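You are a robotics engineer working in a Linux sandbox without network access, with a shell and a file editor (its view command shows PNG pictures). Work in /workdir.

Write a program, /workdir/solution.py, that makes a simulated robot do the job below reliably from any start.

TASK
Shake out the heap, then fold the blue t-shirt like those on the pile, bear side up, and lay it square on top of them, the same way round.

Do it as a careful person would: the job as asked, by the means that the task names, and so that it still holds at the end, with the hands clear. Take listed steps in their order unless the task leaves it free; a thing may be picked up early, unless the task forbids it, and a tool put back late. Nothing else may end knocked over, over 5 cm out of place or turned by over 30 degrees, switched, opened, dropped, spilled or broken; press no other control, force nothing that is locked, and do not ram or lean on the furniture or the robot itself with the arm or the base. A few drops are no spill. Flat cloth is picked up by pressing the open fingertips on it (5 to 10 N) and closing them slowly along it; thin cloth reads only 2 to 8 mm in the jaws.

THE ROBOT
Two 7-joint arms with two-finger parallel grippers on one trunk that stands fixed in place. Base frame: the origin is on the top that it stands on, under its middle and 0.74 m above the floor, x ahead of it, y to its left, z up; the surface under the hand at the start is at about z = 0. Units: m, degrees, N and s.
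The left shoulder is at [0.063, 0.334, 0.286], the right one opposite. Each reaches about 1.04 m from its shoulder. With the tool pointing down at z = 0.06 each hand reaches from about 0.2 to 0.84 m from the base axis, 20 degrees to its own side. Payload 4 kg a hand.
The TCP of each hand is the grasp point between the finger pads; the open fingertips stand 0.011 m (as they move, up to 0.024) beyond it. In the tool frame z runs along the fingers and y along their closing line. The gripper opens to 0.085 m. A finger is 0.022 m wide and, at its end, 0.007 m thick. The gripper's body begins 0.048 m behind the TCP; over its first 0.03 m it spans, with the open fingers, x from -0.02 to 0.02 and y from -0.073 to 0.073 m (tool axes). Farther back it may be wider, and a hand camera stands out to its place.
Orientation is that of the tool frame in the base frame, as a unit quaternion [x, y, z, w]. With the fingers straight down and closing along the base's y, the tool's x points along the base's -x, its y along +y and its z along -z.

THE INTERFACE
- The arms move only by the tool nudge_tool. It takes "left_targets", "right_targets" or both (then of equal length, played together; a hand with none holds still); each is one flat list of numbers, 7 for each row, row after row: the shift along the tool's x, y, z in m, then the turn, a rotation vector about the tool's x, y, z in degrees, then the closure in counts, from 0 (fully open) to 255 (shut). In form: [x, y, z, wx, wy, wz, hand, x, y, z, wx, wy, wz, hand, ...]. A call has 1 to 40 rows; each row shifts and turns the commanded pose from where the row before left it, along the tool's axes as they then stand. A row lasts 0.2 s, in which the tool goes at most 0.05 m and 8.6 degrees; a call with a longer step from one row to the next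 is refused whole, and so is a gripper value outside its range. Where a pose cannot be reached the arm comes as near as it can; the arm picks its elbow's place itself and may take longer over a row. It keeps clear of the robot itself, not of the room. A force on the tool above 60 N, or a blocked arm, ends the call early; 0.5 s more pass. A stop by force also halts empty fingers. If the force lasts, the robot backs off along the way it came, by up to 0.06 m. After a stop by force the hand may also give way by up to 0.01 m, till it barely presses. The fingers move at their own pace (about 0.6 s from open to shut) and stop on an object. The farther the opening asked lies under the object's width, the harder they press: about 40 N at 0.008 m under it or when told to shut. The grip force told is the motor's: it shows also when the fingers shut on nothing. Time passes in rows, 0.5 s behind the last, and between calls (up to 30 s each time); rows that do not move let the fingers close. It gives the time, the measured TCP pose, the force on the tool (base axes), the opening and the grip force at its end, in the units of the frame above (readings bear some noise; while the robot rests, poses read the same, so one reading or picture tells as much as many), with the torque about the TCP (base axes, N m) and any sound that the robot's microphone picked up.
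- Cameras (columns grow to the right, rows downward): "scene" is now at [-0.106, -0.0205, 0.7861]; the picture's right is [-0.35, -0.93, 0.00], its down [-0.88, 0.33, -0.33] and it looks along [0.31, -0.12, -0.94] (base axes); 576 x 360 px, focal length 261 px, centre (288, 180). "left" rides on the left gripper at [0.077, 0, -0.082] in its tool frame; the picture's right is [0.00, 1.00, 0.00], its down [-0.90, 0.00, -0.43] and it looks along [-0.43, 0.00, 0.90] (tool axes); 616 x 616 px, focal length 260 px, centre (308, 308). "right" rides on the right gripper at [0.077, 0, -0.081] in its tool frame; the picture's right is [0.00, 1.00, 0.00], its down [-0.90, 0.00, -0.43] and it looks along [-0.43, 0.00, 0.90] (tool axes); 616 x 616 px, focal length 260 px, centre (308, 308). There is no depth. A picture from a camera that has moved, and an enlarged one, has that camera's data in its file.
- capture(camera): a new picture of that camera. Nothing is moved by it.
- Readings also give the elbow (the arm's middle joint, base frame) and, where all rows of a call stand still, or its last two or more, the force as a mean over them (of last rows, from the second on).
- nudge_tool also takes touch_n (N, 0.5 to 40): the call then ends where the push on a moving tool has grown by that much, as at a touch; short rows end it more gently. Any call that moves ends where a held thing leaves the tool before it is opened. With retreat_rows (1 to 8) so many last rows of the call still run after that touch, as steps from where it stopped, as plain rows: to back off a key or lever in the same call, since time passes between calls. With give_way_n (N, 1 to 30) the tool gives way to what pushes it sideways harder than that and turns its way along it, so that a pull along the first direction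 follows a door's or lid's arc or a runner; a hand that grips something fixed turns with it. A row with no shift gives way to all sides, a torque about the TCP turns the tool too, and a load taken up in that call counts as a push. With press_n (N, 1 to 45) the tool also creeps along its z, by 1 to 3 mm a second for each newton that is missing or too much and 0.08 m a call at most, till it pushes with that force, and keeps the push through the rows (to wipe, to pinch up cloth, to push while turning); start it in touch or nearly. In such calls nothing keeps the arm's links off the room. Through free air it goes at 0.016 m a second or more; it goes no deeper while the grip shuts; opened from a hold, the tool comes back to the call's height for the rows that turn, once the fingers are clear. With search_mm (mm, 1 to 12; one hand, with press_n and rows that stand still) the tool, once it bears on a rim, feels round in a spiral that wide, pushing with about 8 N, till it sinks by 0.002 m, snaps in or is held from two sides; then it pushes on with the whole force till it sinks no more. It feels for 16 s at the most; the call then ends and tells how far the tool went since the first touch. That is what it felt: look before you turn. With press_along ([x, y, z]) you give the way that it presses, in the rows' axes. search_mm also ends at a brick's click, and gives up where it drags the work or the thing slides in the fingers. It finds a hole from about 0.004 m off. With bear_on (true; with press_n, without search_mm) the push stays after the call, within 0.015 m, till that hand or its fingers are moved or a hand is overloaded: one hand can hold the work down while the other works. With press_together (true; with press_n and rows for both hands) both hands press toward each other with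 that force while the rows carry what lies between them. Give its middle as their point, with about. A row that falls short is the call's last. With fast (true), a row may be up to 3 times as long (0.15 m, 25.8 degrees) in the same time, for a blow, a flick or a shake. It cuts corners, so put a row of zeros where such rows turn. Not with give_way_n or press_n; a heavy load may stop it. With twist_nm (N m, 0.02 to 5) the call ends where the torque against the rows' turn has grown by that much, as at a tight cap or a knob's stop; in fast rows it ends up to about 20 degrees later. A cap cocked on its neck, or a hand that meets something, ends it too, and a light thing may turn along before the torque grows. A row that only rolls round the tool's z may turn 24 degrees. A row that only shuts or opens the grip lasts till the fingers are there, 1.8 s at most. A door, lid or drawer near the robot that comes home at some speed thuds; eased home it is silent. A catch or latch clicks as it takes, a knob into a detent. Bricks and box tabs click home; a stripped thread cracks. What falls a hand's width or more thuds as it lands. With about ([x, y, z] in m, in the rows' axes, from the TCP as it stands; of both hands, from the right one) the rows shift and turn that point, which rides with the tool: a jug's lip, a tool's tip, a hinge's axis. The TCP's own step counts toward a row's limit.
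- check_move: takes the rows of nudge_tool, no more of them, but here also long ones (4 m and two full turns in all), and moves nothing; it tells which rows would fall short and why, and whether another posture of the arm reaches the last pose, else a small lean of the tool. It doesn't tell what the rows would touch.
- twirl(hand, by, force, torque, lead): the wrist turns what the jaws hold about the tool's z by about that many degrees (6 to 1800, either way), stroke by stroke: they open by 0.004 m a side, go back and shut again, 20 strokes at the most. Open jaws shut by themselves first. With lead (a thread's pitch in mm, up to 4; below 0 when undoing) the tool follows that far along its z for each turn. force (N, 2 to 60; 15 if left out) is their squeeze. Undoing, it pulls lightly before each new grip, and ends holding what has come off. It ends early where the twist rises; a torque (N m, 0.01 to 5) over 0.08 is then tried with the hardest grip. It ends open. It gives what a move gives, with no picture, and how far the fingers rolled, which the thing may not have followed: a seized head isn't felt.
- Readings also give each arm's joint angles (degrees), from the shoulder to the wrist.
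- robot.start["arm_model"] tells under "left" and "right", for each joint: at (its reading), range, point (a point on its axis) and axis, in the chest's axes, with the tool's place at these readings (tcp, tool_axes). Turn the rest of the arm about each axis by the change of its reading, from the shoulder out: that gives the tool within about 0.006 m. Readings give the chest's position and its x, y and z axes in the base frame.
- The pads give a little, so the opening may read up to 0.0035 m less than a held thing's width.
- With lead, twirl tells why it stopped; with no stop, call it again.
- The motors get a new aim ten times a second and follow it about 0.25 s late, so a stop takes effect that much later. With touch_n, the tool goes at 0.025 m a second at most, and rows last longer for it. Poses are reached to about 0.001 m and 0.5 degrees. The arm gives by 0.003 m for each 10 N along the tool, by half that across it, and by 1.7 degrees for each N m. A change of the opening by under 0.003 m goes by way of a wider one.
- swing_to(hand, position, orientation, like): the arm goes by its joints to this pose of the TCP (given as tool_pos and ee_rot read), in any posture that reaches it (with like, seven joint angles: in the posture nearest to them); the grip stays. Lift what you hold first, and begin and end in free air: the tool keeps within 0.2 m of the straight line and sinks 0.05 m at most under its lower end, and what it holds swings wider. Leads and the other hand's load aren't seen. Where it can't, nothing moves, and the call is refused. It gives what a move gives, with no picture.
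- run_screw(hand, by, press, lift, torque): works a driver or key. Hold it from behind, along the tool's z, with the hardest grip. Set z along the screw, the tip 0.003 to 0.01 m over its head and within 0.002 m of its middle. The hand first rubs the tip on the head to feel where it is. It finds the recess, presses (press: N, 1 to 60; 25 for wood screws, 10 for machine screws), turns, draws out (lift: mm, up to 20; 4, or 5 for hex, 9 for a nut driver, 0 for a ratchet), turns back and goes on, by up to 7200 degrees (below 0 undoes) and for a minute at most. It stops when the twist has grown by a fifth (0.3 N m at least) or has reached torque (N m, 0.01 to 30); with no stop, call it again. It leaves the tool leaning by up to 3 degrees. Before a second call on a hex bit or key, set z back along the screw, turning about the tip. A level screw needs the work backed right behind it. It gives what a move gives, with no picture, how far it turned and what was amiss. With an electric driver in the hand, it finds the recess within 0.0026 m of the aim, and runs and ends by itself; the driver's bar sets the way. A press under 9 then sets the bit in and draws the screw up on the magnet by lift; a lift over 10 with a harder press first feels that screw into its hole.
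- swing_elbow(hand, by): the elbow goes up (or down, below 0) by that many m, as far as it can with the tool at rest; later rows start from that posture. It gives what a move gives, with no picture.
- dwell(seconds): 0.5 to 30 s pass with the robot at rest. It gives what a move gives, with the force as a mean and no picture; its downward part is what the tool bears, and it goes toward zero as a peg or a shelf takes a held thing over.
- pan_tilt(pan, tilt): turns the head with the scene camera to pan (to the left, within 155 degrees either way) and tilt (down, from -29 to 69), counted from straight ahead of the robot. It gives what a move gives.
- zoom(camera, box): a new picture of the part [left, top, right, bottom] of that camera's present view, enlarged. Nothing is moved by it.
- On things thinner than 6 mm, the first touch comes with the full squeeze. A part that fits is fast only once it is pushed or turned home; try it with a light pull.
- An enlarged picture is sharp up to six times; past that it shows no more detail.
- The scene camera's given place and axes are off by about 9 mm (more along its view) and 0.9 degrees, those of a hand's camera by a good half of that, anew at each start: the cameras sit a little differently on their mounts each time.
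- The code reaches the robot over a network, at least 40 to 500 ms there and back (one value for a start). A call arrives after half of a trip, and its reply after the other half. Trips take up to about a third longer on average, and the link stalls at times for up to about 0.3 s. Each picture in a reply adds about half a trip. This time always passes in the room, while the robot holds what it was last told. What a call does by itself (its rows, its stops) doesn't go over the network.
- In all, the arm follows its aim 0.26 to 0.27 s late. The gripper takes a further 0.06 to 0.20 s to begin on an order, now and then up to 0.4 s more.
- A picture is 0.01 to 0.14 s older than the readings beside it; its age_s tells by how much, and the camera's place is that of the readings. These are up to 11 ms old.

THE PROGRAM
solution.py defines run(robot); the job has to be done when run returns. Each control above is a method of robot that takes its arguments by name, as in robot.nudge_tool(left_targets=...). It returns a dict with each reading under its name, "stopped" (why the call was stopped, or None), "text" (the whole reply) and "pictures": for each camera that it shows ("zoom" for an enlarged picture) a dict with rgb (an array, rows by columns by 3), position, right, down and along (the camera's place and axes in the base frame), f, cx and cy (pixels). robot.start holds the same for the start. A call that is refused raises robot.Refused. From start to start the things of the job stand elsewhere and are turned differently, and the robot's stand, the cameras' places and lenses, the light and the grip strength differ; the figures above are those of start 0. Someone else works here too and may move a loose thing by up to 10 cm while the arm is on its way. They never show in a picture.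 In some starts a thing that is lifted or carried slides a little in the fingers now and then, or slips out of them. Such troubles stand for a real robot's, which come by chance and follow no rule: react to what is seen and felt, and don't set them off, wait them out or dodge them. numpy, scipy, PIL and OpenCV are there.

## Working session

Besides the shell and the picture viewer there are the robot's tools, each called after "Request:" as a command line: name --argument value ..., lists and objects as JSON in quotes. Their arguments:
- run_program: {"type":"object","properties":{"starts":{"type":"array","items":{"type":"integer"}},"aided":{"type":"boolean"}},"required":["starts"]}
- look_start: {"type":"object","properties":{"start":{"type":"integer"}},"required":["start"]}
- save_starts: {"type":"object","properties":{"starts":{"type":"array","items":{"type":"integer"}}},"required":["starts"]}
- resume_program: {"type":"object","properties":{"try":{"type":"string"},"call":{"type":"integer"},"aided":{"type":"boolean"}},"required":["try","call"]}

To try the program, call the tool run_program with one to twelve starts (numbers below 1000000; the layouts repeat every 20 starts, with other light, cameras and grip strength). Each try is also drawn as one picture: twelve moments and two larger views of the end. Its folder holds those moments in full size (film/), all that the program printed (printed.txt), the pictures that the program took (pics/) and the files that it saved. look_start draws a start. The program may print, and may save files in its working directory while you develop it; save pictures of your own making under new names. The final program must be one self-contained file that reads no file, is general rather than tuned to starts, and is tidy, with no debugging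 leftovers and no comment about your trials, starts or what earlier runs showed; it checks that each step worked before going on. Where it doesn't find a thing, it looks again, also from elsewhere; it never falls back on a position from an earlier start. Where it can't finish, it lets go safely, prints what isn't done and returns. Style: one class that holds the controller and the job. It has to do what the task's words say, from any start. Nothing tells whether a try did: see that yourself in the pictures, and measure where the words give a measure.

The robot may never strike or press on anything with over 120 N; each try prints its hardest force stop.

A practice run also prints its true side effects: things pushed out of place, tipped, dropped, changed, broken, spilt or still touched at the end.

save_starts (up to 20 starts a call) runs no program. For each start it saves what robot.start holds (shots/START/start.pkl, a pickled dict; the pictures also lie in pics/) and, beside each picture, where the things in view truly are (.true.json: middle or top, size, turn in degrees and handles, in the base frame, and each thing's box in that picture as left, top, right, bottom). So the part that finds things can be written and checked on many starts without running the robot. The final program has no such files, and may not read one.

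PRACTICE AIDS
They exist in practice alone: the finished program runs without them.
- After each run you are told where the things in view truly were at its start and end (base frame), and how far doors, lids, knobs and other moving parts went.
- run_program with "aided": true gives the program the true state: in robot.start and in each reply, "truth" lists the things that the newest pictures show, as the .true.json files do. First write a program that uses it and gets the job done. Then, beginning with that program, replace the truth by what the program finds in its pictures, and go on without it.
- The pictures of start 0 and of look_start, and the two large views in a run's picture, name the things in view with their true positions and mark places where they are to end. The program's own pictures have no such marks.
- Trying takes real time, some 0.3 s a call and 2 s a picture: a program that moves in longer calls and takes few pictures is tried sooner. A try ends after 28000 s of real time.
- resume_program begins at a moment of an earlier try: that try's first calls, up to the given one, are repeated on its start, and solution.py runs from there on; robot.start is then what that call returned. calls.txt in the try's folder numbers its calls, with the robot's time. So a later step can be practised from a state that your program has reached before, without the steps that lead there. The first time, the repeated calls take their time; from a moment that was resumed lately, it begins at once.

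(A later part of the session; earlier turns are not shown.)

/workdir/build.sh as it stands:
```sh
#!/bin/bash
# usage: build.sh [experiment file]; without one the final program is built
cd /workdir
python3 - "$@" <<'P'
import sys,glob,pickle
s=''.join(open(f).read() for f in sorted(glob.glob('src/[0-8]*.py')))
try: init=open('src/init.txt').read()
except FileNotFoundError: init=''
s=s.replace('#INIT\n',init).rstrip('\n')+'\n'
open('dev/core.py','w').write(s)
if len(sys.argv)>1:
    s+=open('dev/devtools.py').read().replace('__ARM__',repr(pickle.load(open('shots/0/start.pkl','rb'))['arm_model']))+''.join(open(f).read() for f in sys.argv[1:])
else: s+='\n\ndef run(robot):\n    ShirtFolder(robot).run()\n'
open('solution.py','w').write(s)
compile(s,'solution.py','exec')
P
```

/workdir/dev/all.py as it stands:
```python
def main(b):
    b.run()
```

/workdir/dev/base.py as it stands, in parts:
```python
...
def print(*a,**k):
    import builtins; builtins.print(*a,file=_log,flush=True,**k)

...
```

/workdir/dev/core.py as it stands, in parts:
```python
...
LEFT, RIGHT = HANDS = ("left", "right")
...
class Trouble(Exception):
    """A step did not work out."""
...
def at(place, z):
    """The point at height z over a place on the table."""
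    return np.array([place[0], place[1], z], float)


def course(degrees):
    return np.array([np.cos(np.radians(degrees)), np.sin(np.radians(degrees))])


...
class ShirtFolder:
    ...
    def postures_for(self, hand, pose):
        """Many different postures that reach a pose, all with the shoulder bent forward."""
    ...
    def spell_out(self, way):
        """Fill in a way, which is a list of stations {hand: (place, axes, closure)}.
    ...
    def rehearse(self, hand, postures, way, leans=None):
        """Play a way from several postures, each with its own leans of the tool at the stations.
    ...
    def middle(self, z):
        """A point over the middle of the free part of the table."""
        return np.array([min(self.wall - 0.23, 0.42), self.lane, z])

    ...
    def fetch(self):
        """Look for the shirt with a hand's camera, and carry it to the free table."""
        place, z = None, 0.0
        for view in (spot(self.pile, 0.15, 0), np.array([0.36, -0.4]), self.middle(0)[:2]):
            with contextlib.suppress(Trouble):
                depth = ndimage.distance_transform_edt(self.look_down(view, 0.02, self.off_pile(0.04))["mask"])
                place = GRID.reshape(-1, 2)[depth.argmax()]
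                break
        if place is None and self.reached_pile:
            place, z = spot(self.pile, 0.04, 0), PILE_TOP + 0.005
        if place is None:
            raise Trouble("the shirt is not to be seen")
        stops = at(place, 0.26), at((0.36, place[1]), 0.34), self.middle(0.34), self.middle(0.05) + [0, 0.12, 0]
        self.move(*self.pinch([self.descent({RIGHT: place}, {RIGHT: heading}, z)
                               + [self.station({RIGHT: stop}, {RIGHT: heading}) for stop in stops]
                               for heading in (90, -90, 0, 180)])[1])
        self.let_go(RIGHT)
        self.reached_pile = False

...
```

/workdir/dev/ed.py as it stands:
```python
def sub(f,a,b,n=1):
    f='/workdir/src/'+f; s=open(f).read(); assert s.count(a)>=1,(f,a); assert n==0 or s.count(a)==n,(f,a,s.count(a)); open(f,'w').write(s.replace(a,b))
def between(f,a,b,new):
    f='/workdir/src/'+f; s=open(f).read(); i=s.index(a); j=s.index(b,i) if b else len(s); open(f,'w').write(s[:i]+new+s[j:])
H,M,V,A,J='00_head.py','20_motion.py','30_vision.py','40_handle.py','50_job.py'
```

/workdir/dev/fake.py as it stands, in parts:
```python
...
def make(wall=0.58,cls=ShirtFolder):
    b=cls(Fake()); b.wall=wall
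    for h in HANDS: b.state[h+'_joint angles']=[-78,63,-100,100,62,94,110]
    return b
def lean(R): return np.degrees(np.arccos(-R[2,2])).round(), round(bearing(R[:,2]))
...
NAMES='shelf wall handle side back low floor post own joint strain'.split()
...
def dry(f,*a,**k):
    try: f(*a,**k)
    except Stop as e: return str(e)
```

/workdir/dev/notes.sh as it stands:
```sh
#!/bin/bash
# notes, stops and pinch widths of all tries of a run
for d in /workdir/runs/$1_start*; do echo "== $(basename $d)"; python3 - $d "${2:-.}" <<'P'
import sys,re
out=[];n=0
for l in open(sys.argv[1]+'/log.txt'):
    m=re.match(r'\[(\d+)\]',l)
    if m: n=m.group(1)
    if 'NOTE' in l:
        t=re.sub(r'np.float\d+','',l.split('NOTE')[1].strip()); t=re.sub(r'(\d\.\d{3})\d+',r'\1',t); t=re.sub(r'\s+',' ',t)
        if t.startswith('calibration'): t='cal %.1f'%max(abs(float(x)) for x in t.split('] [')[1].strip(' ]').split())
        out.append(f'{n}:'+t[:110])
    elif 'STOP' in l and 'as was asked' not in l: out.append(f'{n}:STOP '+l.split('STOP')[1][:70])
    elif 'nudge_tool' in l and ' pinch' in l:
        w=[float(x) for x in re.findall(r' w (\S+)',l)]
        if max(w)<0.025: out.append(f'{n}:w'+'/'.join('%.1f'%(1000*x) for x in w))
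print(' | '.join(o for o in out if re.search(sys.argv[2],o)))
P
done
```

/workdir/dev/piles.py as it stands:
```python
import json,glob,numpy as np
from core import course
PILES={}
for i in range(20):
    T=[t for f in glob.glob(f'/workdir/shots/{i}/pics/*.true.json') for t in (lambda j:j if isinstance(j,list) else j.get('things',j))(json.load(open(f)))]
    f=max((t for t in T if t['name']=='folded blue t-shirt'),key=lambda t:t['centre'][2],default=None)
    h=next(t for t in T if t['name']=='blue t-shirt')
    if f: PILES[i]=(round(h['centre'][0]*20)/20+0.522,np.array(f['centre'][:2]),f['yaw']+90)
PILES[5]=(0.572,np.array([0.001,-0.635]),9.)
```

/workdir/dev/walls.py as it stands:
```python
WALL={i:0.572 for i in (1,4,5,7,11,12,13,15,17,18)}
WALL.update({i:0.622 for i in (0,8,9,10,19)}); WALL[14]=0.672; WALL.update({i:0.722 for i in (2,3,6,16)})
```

```bash
cd /workdir; cat > /tmp/b1.py <<'E'
import sys; sys.path.insert(0,'/workdir/dev')
from fake import *
from piles import PILES
from walls import WALL
for k in (2,5,14):
    _,c,n=PILES[k]; wall=WALL[k]; b=make(wall,Dry); b.lane=-0.02; b.pile=(c,course(n))
    def nope(*a): raise Trouble('x')
    b.look_down=nope; b.reached_pile=True; print('fetch',dry(b.fetch))
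    for w in b.ways:
        w=b.spell_out(w); print([ (s[RIGHT][0].round(2).tolist(),lean(s[RIGHT][1])) for s in w][:6])
        o=b.postures_for(RIGHT,w[0][RIGHT]); _,_,m=b.rehearse(RIGHT,o,w); j=m.min((0,1)).argmax(); print(len(o),dict(zip(NAMES,m[:,:,j].min(1).round(3).tolist())), m[:,:,j].min(0).argmin())
E
python3 /tmp/b1.py 2>&1 | sed 's/np.float64//g' | cut -c1-260
```

```text
fetch NONE 2.2s
[([0.29, -0.58, 0.17], ((0.0), 0)), ([0.29, -0.58, 0.07], ((0.0), 0)), ([0.29, -0.58, 0.26], ((33.0), 170)), ([0.36, -0.58, 0.34], ((54.0), -150)), ([0.42, -0.02, 0.34], ((57.0), 90)), ([0.42, 0.1, 0.05], ((24.0), 90))]
91 {'shelf': -0.051, 'wall': 0.065, 'handle': 0.454, 'side': 0.405, 'back': 0.556, 'low': 0.164, 'floor': 0.152, 'post': 0.042, 'own': 0.102, 'joint': -0.046, 'strain': 0.04} 19
[([0.29, -0.58, 0.17], ((0.0), 0)), ([0.29, -0.58, 0.07], ((0.0), 0)), ([0.29, -0.58, 0.26], ((33.0), 170)), ([0.36, -0.58, 0.34], ((54.0), -150)), ([0.42, -0.02, 0.34], ((57.0), 90)), ([0.42, 0.1, 0.05], ((24.0), 90))]
102 {'shelf': -0.051, 'wall': 0.065, 'handle': 0.483, 'side': 0.379, 'back': 0.556, 'low': 0.19, 'floor': 0.152, 'post': 0.068, 'own': 0.126, 'joint': -0.039, 'strain': 0.039} 19
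[([0.29, -0.58, 0.17], ((6.0), 180)), ([0.29, -0.58, 0.07], ((6.0), 180)), ([0.29, -0.58, 0.26], ((33.0), 170)), ([0.36, -0.58, 0.34], ((54.0), -150)), ([0.42, -0.02, 0.34], ((57.0), 90)), ([0.42, 0.1, 0.05], ((24.0), 90))]
91 {'shelf': -0.051, 'wall': 0.065, 'handle': 0.493, 'side': 0.412, 'back': 0.556, 'low': 0.167, 'floor': 0.152, 'post': 0.044, 'own': 0.1, 'joint': -0.043, 'strain': 0.044} 19
[([0.29, -0.58, 0.17], ((6.0), 180)), ([0.29, -0.58, 0.07], ((6.0), 180)), ([0.29, -0.58, 0.26], ((33.0), 170)), ([0.36, -0.58, 0.34], ((54.0), -150)), ([0.42, -0.02, 0.34], ((57.0), 90)), ([0.42, 0.1, 0.05], ((24.0), 90))]
99 {'shelf': -0.051, 'wall': 0.065, 'handle': 0.493, 'side': 0.412, 'back': 0.556, 'low': 0.168, 'floor': 0.152, 'post': 0.045, 'own': 0.069, 'joint': -0.042, 'strain': 0.044} 19
fetch NONE 2.5s
[([0.04, -0.63, 0.17], ((3.0), 90)), ([0.04, -0.63, 0.07], ((3.0), 90)), ([0.04, -0.63, 0.26], ((36.0), 180)), ([0.36, -0.63, 0.34], ((54.0), -110)), ([0.34, -0.02, 0.34], ((57.0), 100)), ([0.34, 0.1, 0.05], ((24.0), 90))]
88 {'shelf': -0.082, 'wall': 0.055, 'handle': 0.424, 'side': 0.366, 'back': 0.511, 'low': 0.137, 'floor': 0.152, 'post': -0.017, 'own': 0.07, 'joint': -0.069, 'strain': 0.034} 23
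[([0.04, -0.63, 0.17], ((3.0), 90)), ([0.04, -0.63, 0.07], ((3.0), 90)), ([0.04, -0.63, 0.26], ((36.0), 180)), ([0.36, -0.63, 0.34], ((54.0), -110)), ([0.34, -0.02, 0.34], ((57.0), 100)), ([0.34, 0.1, 0.05], ((24.0), 90))]
94 {'shelf': -0.082, 'wall': 0.055, 'handle': 0.455, 'side': 0.339, 'back': 0.25, 'low': 0.133, 'floor': 0.152, 'post': 0.197, 'own': 0.063, 'joint': -0.037, 'strain': 0.037} 23
[([0.04, -0.63, 0.17], ((18.0), 180)), ([0.04, -0.63, 0.07], ((18.0), 180)), ([0.04, -0.63, 0.26], ((36.0), 180)), ([0.36, -0.63, 0.34], ((54.0), -110)), ([0.34, -0.02, 0.34], ((57.0), 100)), ([0.34, 0.1, 0.05], ((24.0), 90))]
97 {'shelf': -0.082, 'wall': 0.055, 'handle': 0.465, 'side': 0.395, 'back': 0.534, 'low': 0.121, 'floor': 0.152, 'post': -0.013, 'own': 0.045, 'joint': -0.077, 'strain': 0.042} 23
[([0.04, -0.63, 0.17], ((18.0), 180)), ([0.04, -0.63, 0.07], ((18.0), 180)), ([0.04, -0.63, 0.26], ((36.0), 180)), ([0.36, -0.63, 0.34], ((54.0), -110)), ([0.34, -0.02, 0.34], ((57.0), 100)), ([0.34, 0.1, 0.05], ((24.0), 90))]
87 {'shelf': -0.082, 'wall': 0.055, 'handle': 0.465, 'side': 0.395, 'back': 0.5, 'low': 0.133, 'floor': 0.152, 'post': -0.015, 'own': 0.019, 'joint': -0.071, 'strain': 0.043} 23
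fetch 0.022 #0 0.6s r:joint@13/33=0.022 [3,4,18,30,10,16]
[([0.23, -0.53, 0.17], ((9.0), 90)), ([0.23, -0.53, 0.07], ((9.0), 90)), ([0.23, -0.53, 0.26], ((33.0), 160)), ([0.36, -0.53, 0.34], ((54.0), 120)), ([0.42, -0.02, 0.34], ((57.0), 90)), ([0.42, 0.1, 0.05], ((24.0), 90))]
98 {'shelf': -0.018, 'wall': 0.114, 'handle': 0.432, 'side': 0.269, 'back': 0.502, 'low': 0.21, 'floor': 0.152, 'post': 0.207, 'own': 0.109, 'joint': -0.042, 'strain': 0.037} 13
[([0.23, -0.53, 0.17], ((9.0), 90)), ([0.23, -0.53, 0.07], ((9.0), 90)), ([0.23, -0.53, 0.26], ((33.0), 160)), ([0.36, -0.53, 0.34], ((54.0), 120)), ([0.42, -0.02, 0.34], ((57.0), 90)), ([0.42, 0.1, 0.05], ((24.0), 90))]
88 {'shelf': -0.018, 'wall': 0.114, 'handle': 0.462, 'side': 0.269, 'back': 0.503, 'low': 0.21, 'floor': 0.152, 'post': 0.207, 'own': 0.124, 'joint': -0.042, 'strain': 0.037} 13
[([0.23, -0.53, 0.17], ((9.0), 180)), ([0.23, -0.53, 0.07], ((9.0), 180)), ([0.23, -0.53, 0.26], ((33.0), 160)), ([0.36, -0.53, 0.34], ((54.0), 120)), ([0.42, -0.02, 0.34], ((57.0), 90)), ([0.42, 0.1, 0.05], ((24.0), 90))]
90 {'shelf': -0.019, 'wall': 0.114, 'handle': 0.473, 'side': 0.269, 'back': 0.544, 'low': 0.209, 'floor': 0.152, 'post': 0.208, 'own': 0.121, 'joint': -0.042, 'strain': 0.038} 13
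[([0.23, -0.53, 0.17], ((9.0), 180)), ([0.23, -0.53, 0.07], ((9.0), 180)), ([0.23, -0.53, 0.26], ((33.0), 160)), ([0.36, -0.53, 0.34], ((54.0), 120)), ([0.42, -0.02, 0.34], ((57.0), 90)), ([0.42, 0.1, 0.05], ((24.0), 90))]
91 {'shelf': -0.027, 'wall': 0.114, 'handle': 0.473, 'side': 0.269, 'back': 0.5, 'low': 0.198, 'floor': 0.152, 'post': 0.208, 'own': 0.079, 'joint': -0.044, 'strain': 0.041} 13
```

```bash
cd /workdir; python3 - <<'E'
import sys; sys.path.insert(0,'dev')
from ed import *
sub(J,'''at(place, 0.26), at((0.36, place[1]), 0.34), self.middle(0.34), self''','''at(place, 0.2), at((0.4, -0.45), 0.26), self.middle(0.3), self''')
E
./build.sh dev/all.py; python3 dev/t.py 2>&1 | grep fetch | cut -c1-170
```

```text
     fetch 0.024 #0 0.6s r:joint@7/32=0.024 [4,3,14,5,8,8]
     fetch 0.023 #0 0.6s r:shelf@31/35=0.023 [7,1,14,8,10,14]
     fetch 0.025 #0 0.5s r:shelf@27/29=0.025 [0,0,0,0,1,3]
     fetch 0.025 #0 0.5s r:shelf@28/30=0.025 [0,0,0,0,1,3]
     fetch 0.022 #0 0.6s r:shelf@32/36=0.022 [4,3,19,11,10,14]
     fetch 0.018 #0 0.5s r:shelf@28/30=0.018 [0,0,0,0,0,0]
     fetch 0.023 #0 0.7s r:shelf@32/36=0.023 [10,2,18,11,13,13]
     fetch 0.024 #0 0.7s r:joint@7/33=0.024 [2,5,13,6,7,9]
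     fetch 0.024 #0 0.6s r:joint@7/32=0.024 [4,3,14,5,8,8]
     fetch 0.019 #0 0.5s r:joint@7/32=0.019 [6,1,12,6,2,10]
     fetch 0.023 #0 0.7s r:joint@7/33=0.023 [4,3,16,8,8,12]
     fetch 0.023 #0 0.7s r:joint@7/32=0.023 [5,2,16,7,8,11]
     fetch 0.022 #0 0.5s r:joint@6/29=0.022 [0,0,6,2,2,1]
     fetch 0.023 #0 0.6s r:shelf@31/35=0.023 [7,1,11,8,12,13]
     fetch 0.024 #0 0.5s r:shelf@29/31=0.024 [0,0,0,0,0,0]
     fetch 0.023 #0 0.6s r:joint@7/32=0.023 [4,4,15,6,7,11]
     fetch 0.022 #0 0.8s r:joint@7/35=0.022 [4,0,15,7,10,15]
```

Request:
run_program --starts '[101,104,105,107,111,112,113,115,117,118,100,103]' --aided true

```text
start 101: the program ran to its end; ended at 642 s after 275 calls; force stops 0; side effects: none; picture: runs/023_start101/film.png
truly, at the start (base frame, m): blue t-shirt middle [0.041, -0.137, 0.032], its own corners (two of the hem, then the upper outer ends) [[0.046, -0.216, 0.001], [0.036, -0.144, 0.001], [0.139, -0.088, 0.001], [-0.036, -0.192, 0.001]], the middle of its top edge [0.063, -0.053, 0.005], 21% lying open; folded blue t-shirt middle [-0.011, -0.568, 0.04], turned -112.0 degrees; folded blue t-shirt middle [-0.002, -0.564, 0.019], turned -114.0 degrees; stacking board middle [-0.004, -0.566, 0.005], turned -113.0 degrees
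truly, at the end (base frame, m): blue t-shirt middle [-0.001, -0.576, 0.066], its own corners (two of the hem, then the upper outer ends) [[0.043, -0.589, 0.064], [0.075, -0.662, 0.064], [-0.025, -0.603, 0.069], [0.001, -0.566, 0.063]], the middle of its top edge [0.095, -0.631, 0.063], 26% lying open; guest towel middle [0.297, 0.399, 0.023], its own corners [[0.422, 0.428, 0.001], [0.309, 0.441, 0.004], [0.151, 0.456, 0.003], [0.284, 0.357, 0.017]], 18% lying open; folded blue t-shirt middle [-0.006, -0.562, 0.019], turned -115.0 degrees; folded blue t-shirt middle [-0.022, -0.562, 0.04], turned -113.0 degrees; stacking board middle [-0.004, -0.566, 0.005], turned -113.0 degrees

start 104: the program ran to its end; ended at 901 s after 339 calls; force stops 0; side effects: none; picture: runs/023_start104/film.png
truly, at the start (base frame, m): blue t-shirt middle [0.041, -0.137, 0.032], its own corners (two of the hem, then the upper outer ends) [[0.045, -0.216, 0.001], [0.036, -0.144, 0.001], [0.139, -0.088, 0.001], [-0.036, -0.192, 0.001]], the middle of its top edge [0.063, -0.053, 0.005], 21% lying open; folded blue t-shirt middle [0.025, -0.587, 0.04], turned -109.0 degrees; folded blue t-shirt middle [0.034, -0.584, 0.019], turned -112.0 degrees; stacking board middle [0.031, -0.584, 0.005], turned -111.0 degrees
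truly, at the end (base frame, m): blue t-shirt middle [0.359, 0.03, 0.011], its own corners (two of the hem, then the upper outer ends) [[0.477, 0.221, 0.01], [0.224, 0.154, 0.02], [0.226, 0.007, 0.001], [0.473, -0.101, 0.02]], the middle of its top edge [0.377, -0.112, 0.007], 63% lying open; guest towel middle [0.297, 0.399, 0.023], its own corners [[0.422, 0.428, 0.001], [0.309, 0.44, 0.004], [0.151, 0.456, 0.003], [0.284, 0.356, 0.017]], 18% lying open; folded blue t-shirt middle [0.025, -0.586, 0.04], turned -109.0 degrees; folded blue t-shirt middle [0.034, -0.584, 0.019], turned -112.0 degrees; stacking board middle [0.031, -0.584, 0.005], turned -111.0 degrees
n=Rotation.from_matrix(tool).as_quat().tolist(),
                      like=np.degrees(posture).tolist())
  File "solution.py", line 1308, in call
    if s.state['t'] > s.t0 + CAP: raise RuntimeError('time cap')
                                  ^^^^^^^^^^^^^^^^^^^^^^^^^^^^^^
RuntimeError: time cap

start 105: the program ran to its end; ended at 557 s after 255 calls; force stops 0; side effects: none; picture: runs/023_start105/film.png
truly, at the start (base frame, m): blue t-shirt middle [0.041, -0.137, 0.032], its own corners (two of the hem, then the upper outer ends) [[0.046, -0.216, 0.001], [0.036, -0.144, 0.001], [0.139, -0.088, 0.001], [-0.036, -0.192, 0.001]], the middle of its top edge [0.063, -0.053, 0.005], 21% lying open
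truly, at the end (base frame, m): blue t-shirt middle [-0.012, -0.646, 0.067], its own corners (two of the hem, then the upper outer ends) [[0.091, -0.646, 0.062], [0.065, -0.717, 0.066], [-0.049, -0.657, 0.063], [-0.043, -0.585, 0.061]], the middle of its top edge [0.092, -0.655, 0.065], 25% lying open; guest towel middle [0.297, 0.399, 0.023], its own corners [[0.422, 0.428, 0.001], [0.309, 0.441, 0.004], [0.151, 0.456, 0.003], [0.284, 0.357, 0.017]], 18% lying open; folded blue t-shirt middle [0.011, -0.624, 0.019], turned -84.0 degrees; folded blue t-shirt middle [-0.006, -0.635, 0.04], turned -81.0 degrees; stacking board middle [0.006, -0.63, 0.005], turned -82.0 degrees

start 107: the program ran to its end; ended at 613 s after 264 calls; force stops 0; side effects: none; picture: runs/023_start107/film.png
truly, at the start (base frame, m): blue t-shirt middle [0.041, -0.137, 0.032], its own corners (two of the hem, then the upper outer ends) [[0.045, -0.216, 0.001], [0.036, -0.144, 0.001], [0.139, -0.088, 0.001], [-0.036, -0.192, 0.001]], the middle of its top edge [0.063, -0.053, 0.005], 21% lying open; folded blue t-shirt middle [-0.027, -0.576, 0.04], turned -75.0 degrees; folded blue t-shirt middle [-0.018, -0.563, 0.019], turned -78.0 degrees; stacking board middle [-0.023, -0.57, 0.005], turned -76.0 degrees
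truly, at the end (base frame, m): blue t-shirt middle [-0.013, -0.576, 0.065], its own corners (two of the hem, then the upper outer ends) [[0.08, -0.515, 0.058], [0.096, -0.572, 0.061], [-0.046, -0.643, 0.062], [-0.06, -0.52, 0.061]], the middle of its top edge [0.093, -0.562, 0.056], 26% lying open; guest towel middle [0.297, 0.399, 0.023], its own corners [[0.422, 0.428, 0.001], [0.309, 0.44, 0.004], [0.151, 0.456, 0.003], [0.284, 0.356, 0.017]], 18% lying open; folded blue t-shirt middle [-0.028, -0.576, 0.04], turned -75.0 degrees; folded blue t-shirt middle [-0.018, -0.563, 0.019], turned -78.0 degrees; stacking board middle [-0.023, -0.57, 0.005], turned -76.0 degrees

start 111: the program ran to its end; ended at 901 s after 369 calls; force stops 0; side effects: none; picture: runs/023_start111/film.png
truly, at the start (base frame, m): blue t-shirt middle [0.059, -0.143, 0.032], its own corners (two of the hem, then the upper outer ends) [[0.055, -0.064, 0.001], [0.064, -0.136, 0.001], [-0.039, -0.192, 0.001], [0.136, -0.088, 0.001]], the middle of its top edge [0.037, -0.227, 0.005], 20% lying open; folded blue t-shirt middle [0.067, -0.559, 0.04], turned -89.0 degrees; folded blue t-shirt middle [0.077, -0.555, 0.019], turned -91.0 degrees; stacking board middle [0.073, -0.555, 0.005], turned -90.0 degrees
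truly, at the end (base frame, m): blue t-shirt middle [0.355, 0.048, 0.021], its own corners (two of the hem, then the upper outer ends) [[0.361, 0.227, 0.026], [0.341, 0.088, 0.003], [0.322, 0.013, 0.001], [0.396, -0.034, 0.042]], the middle of its top edge [0.36, -0.1, 0.009], 28% lying open; guest towel middle [0.297, 0.399, 0.023], its own corners [[0.422, 0.428, 0.001], [0.309, 0.441, 0.004], [0.151, 0.456, 0.003], [0.284, 0.357, 0.017]], 18% lying open
nd, by=float(wanted[2] - real[2]))
    ~~~~~~~~~^^^^^^^^^^^^^^^^^^^^^^^^^^^^^^^^^^^^^^^^^^^^^^^^^^^^^^^^^
  File "solution.py", line 1308, in call
    if s.state['t'] > s.t0 + CAP: raise RuntimeError('time cap')
                                  ^^^^^^^^^^^^^^^^^^^^^^^^^^^^^^
RuntimeError: time cap

start 112: the program ran to its end; ended at 598 s after 262 calls; force stops 0; side effects: none; picture: runs/023_start112/film.png
truly, at the start (base frame, m): blue t-shirt middle [0.041, -0.137, 0.032], its own corners (two of the hem, then the upper outer ends) [[0.046, -0.216, 0.001], [0.036, -0.144, 0.001], [0.139, -0.088, 0.001], [-0.036, -0.192, 0.001]], the middle of its top edge [0.063, -0.053, 0.005], 21% lying open; folded blue t-shirt middle [-0.001, -0.572, 0.04], turned -91.0 degrees; folded blue t-shirt middle [0.009, -0.57, 0.019], turned -94.0 degrees; stacking board middle [0.004, -0.568, 0.005], turned -92.0 degrees
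truly, at the end (base frame, m): blue t-shirt middle [0.012, -0.582, 0.067], its own corners (two of the hem, then the upper outer ends) [[0.109, -0.547, 0.077], [0.118, -0.61, 0.057], [-0.02, -0.619, 0.059], [0.086, -0.529, 0.06]], the middle of its top edge [0.101, -0.603, 0.057], 25% lying open; guest towel middle [0.297, 0.399, 0.023], its own corners [[0.422, 0.428, 0.001], [0.309, 0.441, 0.004], [0.151, 0.456, 0.003], [0.284, 0.357, 0.017]], 18% lying open; folded blue t-shirt middle [0.005, -0.57, 0.019], turned -94.0 degrees; folded blue t-shirt middle [-0.013, -0.571, 0.04], turned -92.0 degrees; stacking board middle [0.004, -0.568, 0.005], turned -92.0 degrees

start 113: the program ran to its end; ended at 539 s after 241 calls; force stops 0; side effects: none; picture: runs/023_start113/film.png
truly, at the start (base frame, m): blue t-shirt middle [0.041, -0.137, 0.032], its own corners (two of the hem, then the upper outer ends) [[0.046, -0.216, 0.001], [0.036, -0.144, 0.001], [0.139, -0.088, 0.001], [-0.036, -0.192, 0.001]], the middle of its top edge [0.063, -0.053, 0.005], 21% lying open; folded blue t-shirt middle [0.074, -0.551, 0.04], turned -76.0 degrees; folded blue t-shirt middle [0.084, -0.539, 0.019], turned -78.0 degrees; stacking board middle [0.078, -0.546, 0.005], turned -77.0 degrees
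truly, at the end (base frame, m): blue t-shirt middle [0.067, -0.549, 0.066], its own corners (two of the hem, then the upper outer ends) [[0.122, -0.533, 0.075], [0.175, -0.576, 0.083], [0.029, -0.548, 0.067], [0.082, -0.543, 0.069]], the middle of its top edge [0.172, -0.528, 0.075], 26% lying open; guest towel middle [0.297, 0.399, 0.023], its own corners [[0.422, 0.428, 0.001], [0.309, 0.441, 0.004], [0.151, 0.456, 0.003], [0.284, 0.357, 0.017]], 18% lying open; folded blue t-shirt middle [0.074, -0.552, 0.04], turned -76.0 degrees; folded blue t-shirt middle [0.084, -0.539, 0.019], turned -78.0 degrees; stacking board middle [0.078, -0.546, 0.005], turned -77.0 degrees

start 115: the program ran to its end; ended at 547 s after 251 calls; force stops 0; side effects: none; picture: runs/023_start115/film.png
truly, at the start (base frame, m): blue t-shirt middle [0.041, -0.137, 0.032], its own corners (two of the hem, then the upper outer ends) [[0.046, -0.216, 0.001], [0.036, -0.144, 0.001], [0.139, -0.088, 0.001], [-0.036, -0.192, 0.001]], the middle of its top edge [0.063, -0.053, 0.005], 21% lying open
truly, at the end (base frame, m): blue t-shirt middle [-0.003, -0.586, 0.066], its own corners (two of the hem, then the upper outer ends) [[0.107, -0.547, 0.062], [0.121, -0.676, 0.033], [-0.032, -0.648, 0.064], [-0.033, -0.534, 0.06]], the middle of its top edge [0.089, -0.606, 0.082], 26% lying open; guest towel middle [0.297, 0.399, 0.023], its own corners [[0.422, 0.428, 0.001], [0.309, 0.441, 0.004], [0.151, 0.456, 0.003], [0.284, 0.357, 0.017]], 18% lying open; folded blue t-shirt middle [-0.007, -0.575, 0.04], turned -87.0 degrees; folded blue t-shirt middle [0.004, -0.57, 0.019], turned -90.0 degrees; stacking board middle [-0.002, -0.57, 0.005], turned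 -88.0 degrees

start 117: the program ran to its end; ended at 905 s after 345 calls; force stops 0; side effects: none; picture: runs/023_start117/film.png
truly, at the start (base frame, m): blue t-shirt middle [0.041, -0.137, 0.032], its own corners (two of the hem, then the upper outer ends) [[0.046, -0.216, 0.001], [0.036, -0.144, 0.001], [0.139, -0.088, 0.001], [-0.036, -0.192, 0.001]], the middle of its top edge [0.063, -0.053, 0.005], 21% lying open; folded blue t-shirt middle [0.091, -0.591, 0.04], turned -72.0 degrees
truly, at the end (base frame, m): blue t-shirt middle [0.408, 0.014, 0.007], its own corners (two of the hem, then the upper outer ends) [[0.227, -0.056, 0.002], [0.461, -0.25, 0.008], [0.283, -0.04, 0.003], [0.401, 0.227, 0.007]], the middle of its top edge [0.428, 0.176, 0.002], 55% lying open; guest towel middle [0.297, 0.399, 0.023], its own corners [[0.422, 0.428, 0.001], [0.309, 0.441, 0.004], [0.151, 0.456, 0.003], [0.284, 0.357, 0.017]], 18% lying open; folded blue t-shirt middle [0.096, -0.582, 0.019], turned -75.0 degrees; folded blue t-shirt middle [0.078, -0.595, 0.04], turned -72.0 degrees; stacking board middle [0.094, -0.585, 0.005], turned -73.0 degrees
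n=Rotation.from_matrix(tool).as_quat().tolist(),
                      like=np.degrees(posture).tolist())
  File "solution.py", line 1308, in call
    if s.state['t'] > s.t0 + CAP: raise RuntimeError('time cap')
                                  ^^^^^^^^^^^^^^^^^^^^^^^^^^^^^^
RuntimeError: time cap

start 118: the program ran to its end; ended at 903 s after 372 calls; force stops 0; side effects: tee is still touched; picture: runs/023_start118/film.png
truly, at the start (base frame, m): blue t-shirt middle [0.041, -0.137, 0.032], its own corners (two of the hem, then the upper outer ends) [[0.046, -0.216, 0.001], [0.036, -0.144, 0.001], [0.139, -0.088, 0.001], [-0.036, -0.192, 0.001]], the middle of its top edge [0.063, -0.053, 0.005], 21% lying open
truly, at the end (base frame, m): blue t-shirt middle [0.39, -0.042, 0.015], its own corners (two of the hem, then the upper outer ends) [[0.422, -0.122, 0.032], [0.369, -0.152, 0.021], [0.461, 0.192, 0.033], [0.321, -0.152, 0.001]], the middle of its top edge [0.262, 0.076, 0.005], 47% lying open; guest towel middle [0.297, 0.399, 0.023], its own corners [[0.422, 0.428, 0.001], [0.309, 0.441, 0.004], [0.151, 0.456, 0.003], [0.284, 0.357, 0.017]], 18% lying open
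nudge_tool", **targets, **options)["stopped"]
              ~~~~~~~~~^^^^^^^^^^^^^^^^^^^^^^^^^^^^^^^^^^^^
  File "solution.py", line 1308, in call
    if s.state['t'] > s.t0 + CAP: raise RuntimeError('time cap')
                                  ^^^^^^^^^^^^^^^^^^^^^^^^^^^^^^
RuntimeError: time cap

start 100: the program ran to its end; ended at 506 s after 222 calls; force stops 0; side effects: none; picture: runs/023_start100/film.png
truly, at the start (base frame, m): blue t-shirt middle [0.109, -0.093, 0.032], its own corners (two of the hem, then the upper outer ends) [[0.105, -0.014, 0.001], [0.114, -0.086, 0.001], [0.011, -0.142, 0.001], [0.186, -0.038, 0.001]], the middle of its top edge [0.087, -0.177, 0.005], 20% lying open; folded blue t-shirt middle [0.07, -0.556, 0.04], turned -79.0 degrees; folded blue t-shirt middle [0.081, -0.544, 0.019], turned -82.0 degrees
truly, at the end (base frame, m): blue t-shirt middle [0.077, -0.55, 0.066], its own corners (two of the hem, then the upper outer ends) [[0.132, -0.527, 0.072], [0.204, -0.588, 0.063], [0.064, -0.581, 0.055], [0.095, -0.56, 0.058]], the middle of its top edge [0.167, -0.554, 0.07], 27% lying open; guest towel middle [0.347, 0.449, 0.023], its own corners [[0.472, 0.478, 0.001], [0.359, 0.49, 0.004], [0.201, 0.506, 0.003], [0.334, 0.406, 0.017]], 18% lying open; folded blue t-shirt middle [0.067, -0.557, 0.04], turned -79.0 degrees; folded blue t-shirt middle [0.081, -0.544, 0.019], turned -82.0 degrees; stacking board middle [0.074, -0.55, 0.005], turned -81.0 degrees

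start 103: the program ran to its end; ended at 576 s after 226 calls; force stops 0; side effects: none; picture: runs/023_start103/film.png
truly, at the start (base frame, m): blue t-shirt middle [0.191, -0.187, 0.032], its own corners (two of the hem, then the upper outer ends) [[0.196, -0.266, 0.001], [0.186, -0.194, 0.001], [0.289, -0.137, 0.001], [0.114, -0.242, 0.001]], the middle of its top edge [0.213, -0.103, 0.005], 21% lying open; folded blue t-shirt middle [0.247, -0.611, 0.04], turned -119.0 degrees; folded blue t-shirt middle [0.255, -0.608, 0.019], turned -122.0 degrees; stacking board middle [0.253, -0.61, 0.005], turned -121.0 degrees
truly, at the end (base frame, m): blue t-shirt middle [0.239, -0.627, 0.065], its own corners (two of the hem, then the upper outer ends) [[0.336, -0.678, 0.065], [0.308, -0.707, 0.067], [0.203, -0.667, 0.065], [0.251, -0.543, 0.072]], the middle of its top edge [0.317, -0.698, 0.058], 25% lying open; guest towel middle [0.447, 0.349, 0.023], its own corners [[0.572, 0.378, 0.001], [0.459, 0.391, 0.004], [0.301, 0.406, 0.003], [0.434, 0.307, 0.017]], 18% lying open; folded blue t-shirt middle [0.247, -0.611, 0.04], turned -119.0 degrees; folded blue t-shirt middle [0.255, -0.608, 0.019], turned -122.0 degrees; stacking board middle [0.253, -0.61, 0.005], turned -121.0 degrees
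```

```bash
cd /workdir; dev/notes.sh 023 'spread|trouble|again|STOP|stacked|packet|hanging' | cut -c1-1500; python3 dev/m4.py 0.8 023
```

```text
== 023_start100
61:spread False 0.034 None | 74:spread False 0.057 None | 86:hanging 0.395 0.242 0.0 | 93:spread False 0.087 None | 105:hanging 0.400 0.29 0.0 | 112:spread True 0.100 0.323 | 124:hanging 0.276 0.438 0.0 | 133:spread True 0.138 0.416 | 197:packet [0.226 0.215] -3.673 0.007 | 207:packet [0.226 0.216] -3.357 0.007 | 221:packet [0.236 0.205] 6.166 0.005 | 221:stacked -0.052 0.020 -9.239 0.0
== 023_start101
66:spread False 0.028 None | 78:spread False 0.051 None | 90:hanging 0.465 0.278 0.0 | 98:spread False 0.099 None | 112:hanging 0.448 0.344 0.0 | 119:spread True 0.107 0.318 | 133:hanging 0.276 0.43 0.0 | 142:spread True 0.117 0.413 | 158:hanging 0.276 0.472 0.0 | 167:spread True 0.134 0.430 | 250:packet [0.216 0.208] 2.747 0.004 | 260:packet [0.215 0.208] 2.212 0.004 | 274:packet [0.235 0.2 ] -22.333 0.005 | 274:stacked -0.046 0.007 -6.550 0.0
== 023_start103
53:spread False 0.029 None | 64:spread False 0.058 None | 75:hanging 0.405 0.294 0.0 | 82:spread True 0.100 0.305 | 93:hanging 0.275 0.416 0.009 | 104:spread True 0.111 0.380 | 120:hanging 0.275 0.46 0.0 | 131:spread True 0.139 0.438 | 190:packet [0.22 0.186] 1.581 0.007 | 198:packet [0.22 0.186] 1.581 0.007 | 224:packet [0.218 0.194] -34.992 0.004 | 224:stacked -0.047 -0.014 -17.940 0.0
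== 023_start104
59:spread False 0.029 None | 73:spread False 0.050 None | 85:hanging 0.465 0.24 0.0 | 92:spread False 0.094 None | 105:hanging 0.440 0.3 0.0 | 112:spread True 0.103 0.303 | 122:hanging 0.276 0.38 0.0 | 131:spread True 0.125 0.393 | 198:packet [0.207 0.211] -7.453 0.006 | 208:packet [0.207 0.211] -7.517 0.006 | 223:again check_stack the shirt does not lie folded on the pile | 227:again do_job the shirt does not lie folded on the pile | 258:spread False 0.033 None | 271:spread False 0.072 None | 283:hanging 0.395 0.28 0.0 | 291:spread False 0.073 None | 304:hanging 0.370 0.312 0.0 | 312:spread True 0.111 0.409 | 327:hanging 0.275 0.404 0.006 | 338:spread True 0.092 0.346
== 023_start105
64:spread False 0.028 None | 78:spread False 0.066 None | 92:hanging 0.470 0.362 0.0 | 99:spread False 0.104 None | 112:hanging 0.457 0.342 0.0 | 120:spread True 0.103 0.313 | 134:hanging 0.276 0.408 0.0 | 141:spread True 0.121 0.408 | 154:hanging 0.275 0.452 0.0 | 162:spread True 0.131 0.417 | 229:packet [0.217 0.192] -4.956 0.006 | 239:packet [0.217 0.192] -4.815 0.006 | 254:packet [0.212 0.192] 3.957 0.005 | 254:stacked -0.057 -0.008 -10.358 0.0
== 023_start107
56:spread False 0.028 None | 71:spread False 0.053 None | 84:hanging 0.403 0.316 0.0 | 92:spread True 0.099 0.311 | 106:hanging 0.276 0.388 0.007 | 126:spread True 0.107 0.382 | 141:hanging 0.276 0.45 0.0 | 157:spread True 0.137 0.425 | 238:packet [0.215 0.186] -2.015 0.006 | 245:packet [0.215 0.186] -1.969 0.006 | 261:packet [0.218 0.182] 15.118 0.005 | 261:stacked -0.037 -0.002 -2.309 0.0
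== 023_start111
60:spread False 0.029 None | 74:spread False 0.056 None | 86:hanging 0.417 0.256 0.0 | 93:spread False 0.087 None | 107:hanging 0.397 0.24 0.0 | 114:spread True 0.093 0.289 | 128:hanging 0.276 0.462 0.0 | 137:spread True 0.125 0.414 | 211:packet [0.212 0.214] 0.351 0.005 | 222:packet [0.212 0.214] 0.356 0.005 | 237:packet [0.229 0.22 ] -3.416 0.003 | 237:again check_stack the shirt does not lie folded on the pile | 241:packet [0.229 0.22 ] -3.412 0.003 | 241:again do_job the shirt does not lie folded on the pile | 272:spread False 0.057 None | 284:hanging 0.334 0.252 0.002 | 291:spread False 0.074 None | 304:hanging 0.410 0.272 0.0 | 311:spread False 0.089 None | 322:STOP  stopped in row 19 (left hand): the held thing left the tool; the comm | 322:trouble stopped in row 19 (left hand): the held thing left the tool; the commanded pose is now the measured on | 332:spread False 0.037 None | 342:STOP  stopped in row 14 (left hand): the held thing left the tool; the comm | 342:trouble stopped in row 14 (left hand): the held thing left the tool; the commanded pose is now the measured on | 350:spread False 0.030 None | 363:spread False 0.042 None
== 023_start112
57:spread False 0.029 None | 71:spread False 0.056 None | 84:hanging 0.423 0.34 0.0 | 92:spread True 0.108 0.323 | 107:hanging 0.275 0.426 0.006 | 126:spread True 0.117 0.403 | 142:hanging 0.276 0.49 0.0 | 151:spread True 0.135 0.431 | 235:packet [0.217 0.204] -0.006 0.007 | 243:packet [0.217 0.204] -0.074 0.006 | 259:packet [0.228 0.2 ] 0.362 0.005 | 259:stacked -0.054 -0.009 -15.863 0.0
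== 023_start113
65:spread False 0.028 None | 77:spread False 0.057 None | 90:hanging 0.458 0.276 0.0 | 98:spread False 0.102 None | 111:hanging 0.453 0.326 0.0 | 119:spread True 0.106 0.312 | 133:hanging 0.275 0.44 0.0 | 141:spread True 0.131 0.412 | 215:packet [0.211 0.211] 1.941 0.006 | 227:packet [0.211 0.211] 1.945 0.005 | 240:packet [0.21 0.21] 13.781 0.004 | 240:stacked -0.055 0.004 -14.500 0.0
== 023_start115
55:spread False 0.029 None | 70:spread False 0.065 None | 82:hanging 0.401 0.350 0.0 | 91:spread True 0.103 0.321 | 105:hanging 0.276 0.412 0.008 | 120:spread True 0.110 0.385 | 136:hanging 0.276 0.422 0.0 | 146:spread True 0.132 0.411 | 226:packet [0.208 0.194] 0.0 0.006 | 236:packet [0.208 0.194] 0.0 0.007 | 250:packet [0.218 0.196] 0.0 0.004 | 250:stacked -0.043 -0.003 -14.404 0.0
== 023_start117
9:STOP  stopped (left hand): the arm was blocked (upper arm on something outs | 62:spread False 0.029 None | 75:spread False 0.051 None | 88:hanging 0.465 0.268 0.0 | 95:spread False 0.100 None | 108:hanging 0.453 0.264 0.0 | 115:spread True 0.101 0.295 | 129:hanging 0.276 0.362 0.0 | 137:spread True 0.116 0.383 | 151:hanging 0.276 0.396 0.0 | 162:spread True 0.122 0.385 | 250:packet [0.193 0.218] 0.0 0.005 | 262:packet [0.192 0.218] 0.0 0.005 | 277:packet [0.206 0.206] 15.652 0.003 | 277:again check_stack the shirt does not lie folded on the pile | 281:packet [0.206 0.206] 15.897 0.003 | 281:again do_job the shirt does not lie folded on the pile | 311:spread False 0.027 None | 325:spread False 0.063 None | 337:hanging 0.422 0.248 0.0 | 344:spread False 0.082 None
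== 023_start118
64:spread False 0.028 None | 78:spread False 0.057 None | 90:hanging 0.404 0.346 0.0 | 99:spread True 0.107 0.329 | 113:hanging 0.276 0.436 0.005 | 135:spread True 0.106 0.381 | 153:hanging 0.276 0.498 0.0 | 162:spread True 0.130 0.422 | 264:packet [0.22 0.198] 2.142 0.007 | 274:packet [0.22 0.198] 2.142 0.007 | 289:packet [0.224 0.171] -22.613 0.003 | 289:again check_stack the shirt does not lie folded on the pile | 293:packet [0.226 0.171] -22.760 0.003 | 293:again do_job the shirt does not lie folded on the pile | 323:spread False 0.029 None | 336:spread False 0.051 None | 350:hanging 0.371 0.302 0.0 | 357:spread False 0.092 None | 371:hanging 0.370 0.234 0.005Traceback (most recent call last):
  File "/workdir/dev/m4.py", line 20, in <module>
    D=load(f'{d}/map{last:03d}.pkl'); x,y=D['pile'][0]
  File "/workdir/dev/maps.py", line 6, in load
    d=pickle.load(open(f,'rb')); d['rgb']=cv2.imdecode(d['png'],1)
                  ~~~~^^^^^^^^
FileNotFoundError: [Errno 2] No such file or directory: '/workdir/runs/023_start100/map220.pkl'
```

View /workdir/pics/a.png

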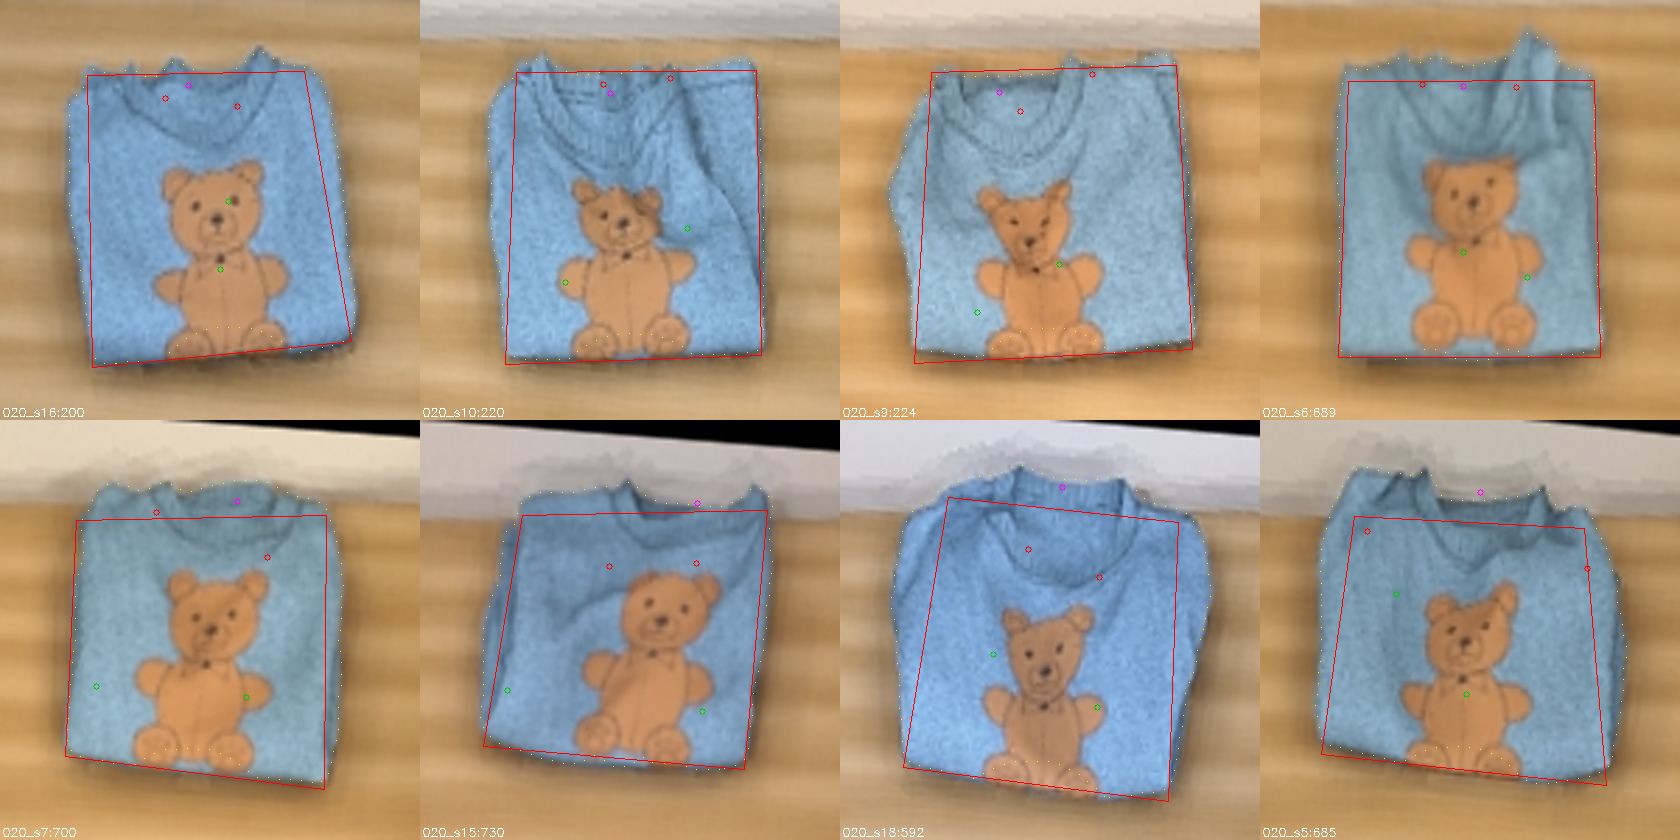

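```bash
cd /workdir; cat dev/m4.py dev/maps.py; grep -B3 -A3 'STOP' runs/023_start117/log.txt | head -12 | cut -c1-420
```

```text
# last fold sequence and the stack: m4.py SCALE RUN starts
import sys,re; sys.path.insert(0,'/workdir/dev')
from maps import *
scale,run=float(sys.argv[1]),sys.argv[2]; ims=[]; S=int(250*scale)
for d in ([f'/workdir/runs/{run}_start{s}' for s in sys.argv[3:]] or sorted(glob.glob(f'/workdir/runs/{run}_start*'))):
    L=open(d+'/log.txt').read().split('\n'); n=0; seq=[]; last=None
    for l in L:
        m=re.match(r'\[(\d+)\]',l)
        if m: n=int(m.group(1))
        if 'NOTE sleeves' in l and 'stack' not in prev and 'find_pile' not in prev: seq=[]
        if m and ' zoom' in l and 'fold_up' in l: seq.append(n)
        if m and ' capture' in l and 'look_down' in l and 'find_pile' not in l: last=n
        if m: prev=l
    row=[]
    for k in seq[:4]:
        D=load(f'{d}/map{k:03d}.pkl'); w=min(D['wall'],0.69); y=GRID[D['mask']][:,1].mean(); row.append(cv2.resize(view(D,scale,w-0.48,w+0.02,y-0.25,y+0.25,rim=False),(S,S)))
    if not row: continue
    row+=[0*row[0]]*(4-len(row))
    if last:
        D=load(f'{d}/map{last:03d}.pkl'); x,y=D['pile'][0]
        def ex(im,px): cv2.polylines(im,[np.array([px(p) for p in spot(D['pile'],np.array([1,1,-1,-1])*.1145,np.array([1,-1,-1,1])*.0945)])],True,(0,255,255))
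        row.append(cv2.resize(view(D,scale*1.39,x-0.18,x+0.18,y-0.18,y+0.18,rim=False,extra=ex),(S,S)))
    else: row.append(0*row[0])
    ims+=row
util.sheet(ims,5 if scale>0.8 else 10,'/workdir/pics/a.png')
import sys,glob,pickle,numpy as np,cv2,os
sys.path.insert(0,'/workdir/dev')
from core import *
import util
def load(f):
    d=pickle.load(open(f,'rb')); d['rgb']=cv2.imdecode(d['png'],1)
    for k in ('mask','bear'): d[k]=np.unpackbits(d[k])[:MAP_SHAPE[0]*MAP_SHAPE[1]].reshape(MAP_SHAPE)>0
    d['name']=f.split('/')[-2].replace('start','s')+':'+os.path.basename(f)[3:6]
    return d
def view(d,scale=1.0,x0=0.0,x1=0.72,y0=-0.42,y1=0.34,extra=None,rim=True):
    im=d['rgb'][...,::-1]
    i0,j0=((np.array([x0,y0])-ORIGIN)/CELL).round().astype(int); i1,j1=((np.array([x1,y1])-ORIGIN)/CELL).round().astype(int)
    im=cv2.resize(im[i0:i1,j0:j1][::-1,::-1],None,fx=scale,fy=scale,interpolation=cv2.INTER_CUBIC if scale>1 else cv2.INTER_AREA)
    px=lambda p:(int(((y1-p[1])/CELL-.5)*scale),int(((x1-p[0])/CELL-.5)*scale))
    if rim and d['mask'].any():
        o=outline_of(d['mask'])
        for p in o[::2]: cv2.circle(im,px(p),0,(0,255,255),-1)
    for t in d.get('truth') or []:
        if t['name']=='blue t-shirt':
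            for k,c in enumerate(t['own_corners']): cv2.circle(im,px(c),3,(0,0,255) if k<2 else (0,200,0),1)
            cv2.circle(im,px(t['neck']),3,(255,0,255),1)
    if extra: extra(im,px)
    cv2.putText(im,d['name'],(2,im.shape[0]-4),0,0.4,(255,255,255),1)
    return im
if __name__=='__main__':
    fs=[f for a in sys.argv[3:] for f in sorted(glob.glob(f'/workdir/runs/{a}/map*.pkl') if '/' not in a else glob.glob(f'/workdir/runs/{a}.pkl'))]
    util.sheet([view(load(f),float(sys.argv[1])) for f in fs],int(sys.argv[2]),'/workdir/pics/a.png')
[6] swing_to real 2.3 t=12.5 park<get_ready | l [0.1955, 0.0353, 0.1772] w 0.0241 F [-0.4, 0.6, -0.9] q [66, 26, -12, 104, 15, 71, 143] m 0.032 dq 3 like [68, 26, -9, 104, 14, 71, 144]
[7] swing_to real 1.4 t=14.4 park<get_ready | l [0.2961, 0.0443, 0.2722] w 0.0241 F [0.0, -0.5, 0.9] q [55, 11, -18, 107, 30, 67, 145] m 0.051 dq 1 like [56, 11, -17, 107, 30, 67, 145]
[8] swing_to real 1.1 t=17.2 park<get_ready | l [0.2211, 0.0685, 0.4485] w 0.0241 F [0.1, 0.2, 0.2] q [50, -25, -9, 108, 1, 63, 138] m 0.042 dq 1 like [48, -25, -9, 108, 0, 63, 139]
[9] swing_to real 4.2 t=23.5 park<get_ready STOP stopped (left hand): the arm was blocked (upper arm on something outside); the commanded pose is now the measured one | l [0.0903, 0.1285, 0.6005] w 0.0241 F [-1.0, 0.5, 0.3] q [131, -33, -24, 108, 59, 101, 46] m -0.044 dq 90 like [41, -61, 0, 108, -29, 59, 134] !! the left upper arm leant on something, up to 97 N !! hardest press of base, trunk or arm so far: 94 N
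   route 5 cpu 0.17
[10] swing_to real 1.4 t=26.6 park<get_ready | l [0.2263, 0.2345, 0.6689] w 0.0241 F [-0.4, 0.5, -0.7] q [91, -38, -13, 86, 50, 101, 65] m 0.008 dq 3 like [94, -38, -13, 86, 52, 103, 63] !! hardest press of base, trunk or arm so far: 94 N
[11] swing_to real 1.2 t=29.2 park<get_ready | l [0.2303, 0.4389, 0.7357] w 0.0241 F [-0.8, -0.4, 1.1] q [56, -43, -1, 65, 44, 104, 82] m 0.005 dq 1 like [57, -43, -1, 65, 45, 105, 81] !! hardest press of base, trunk or arm so far: 94 N
```

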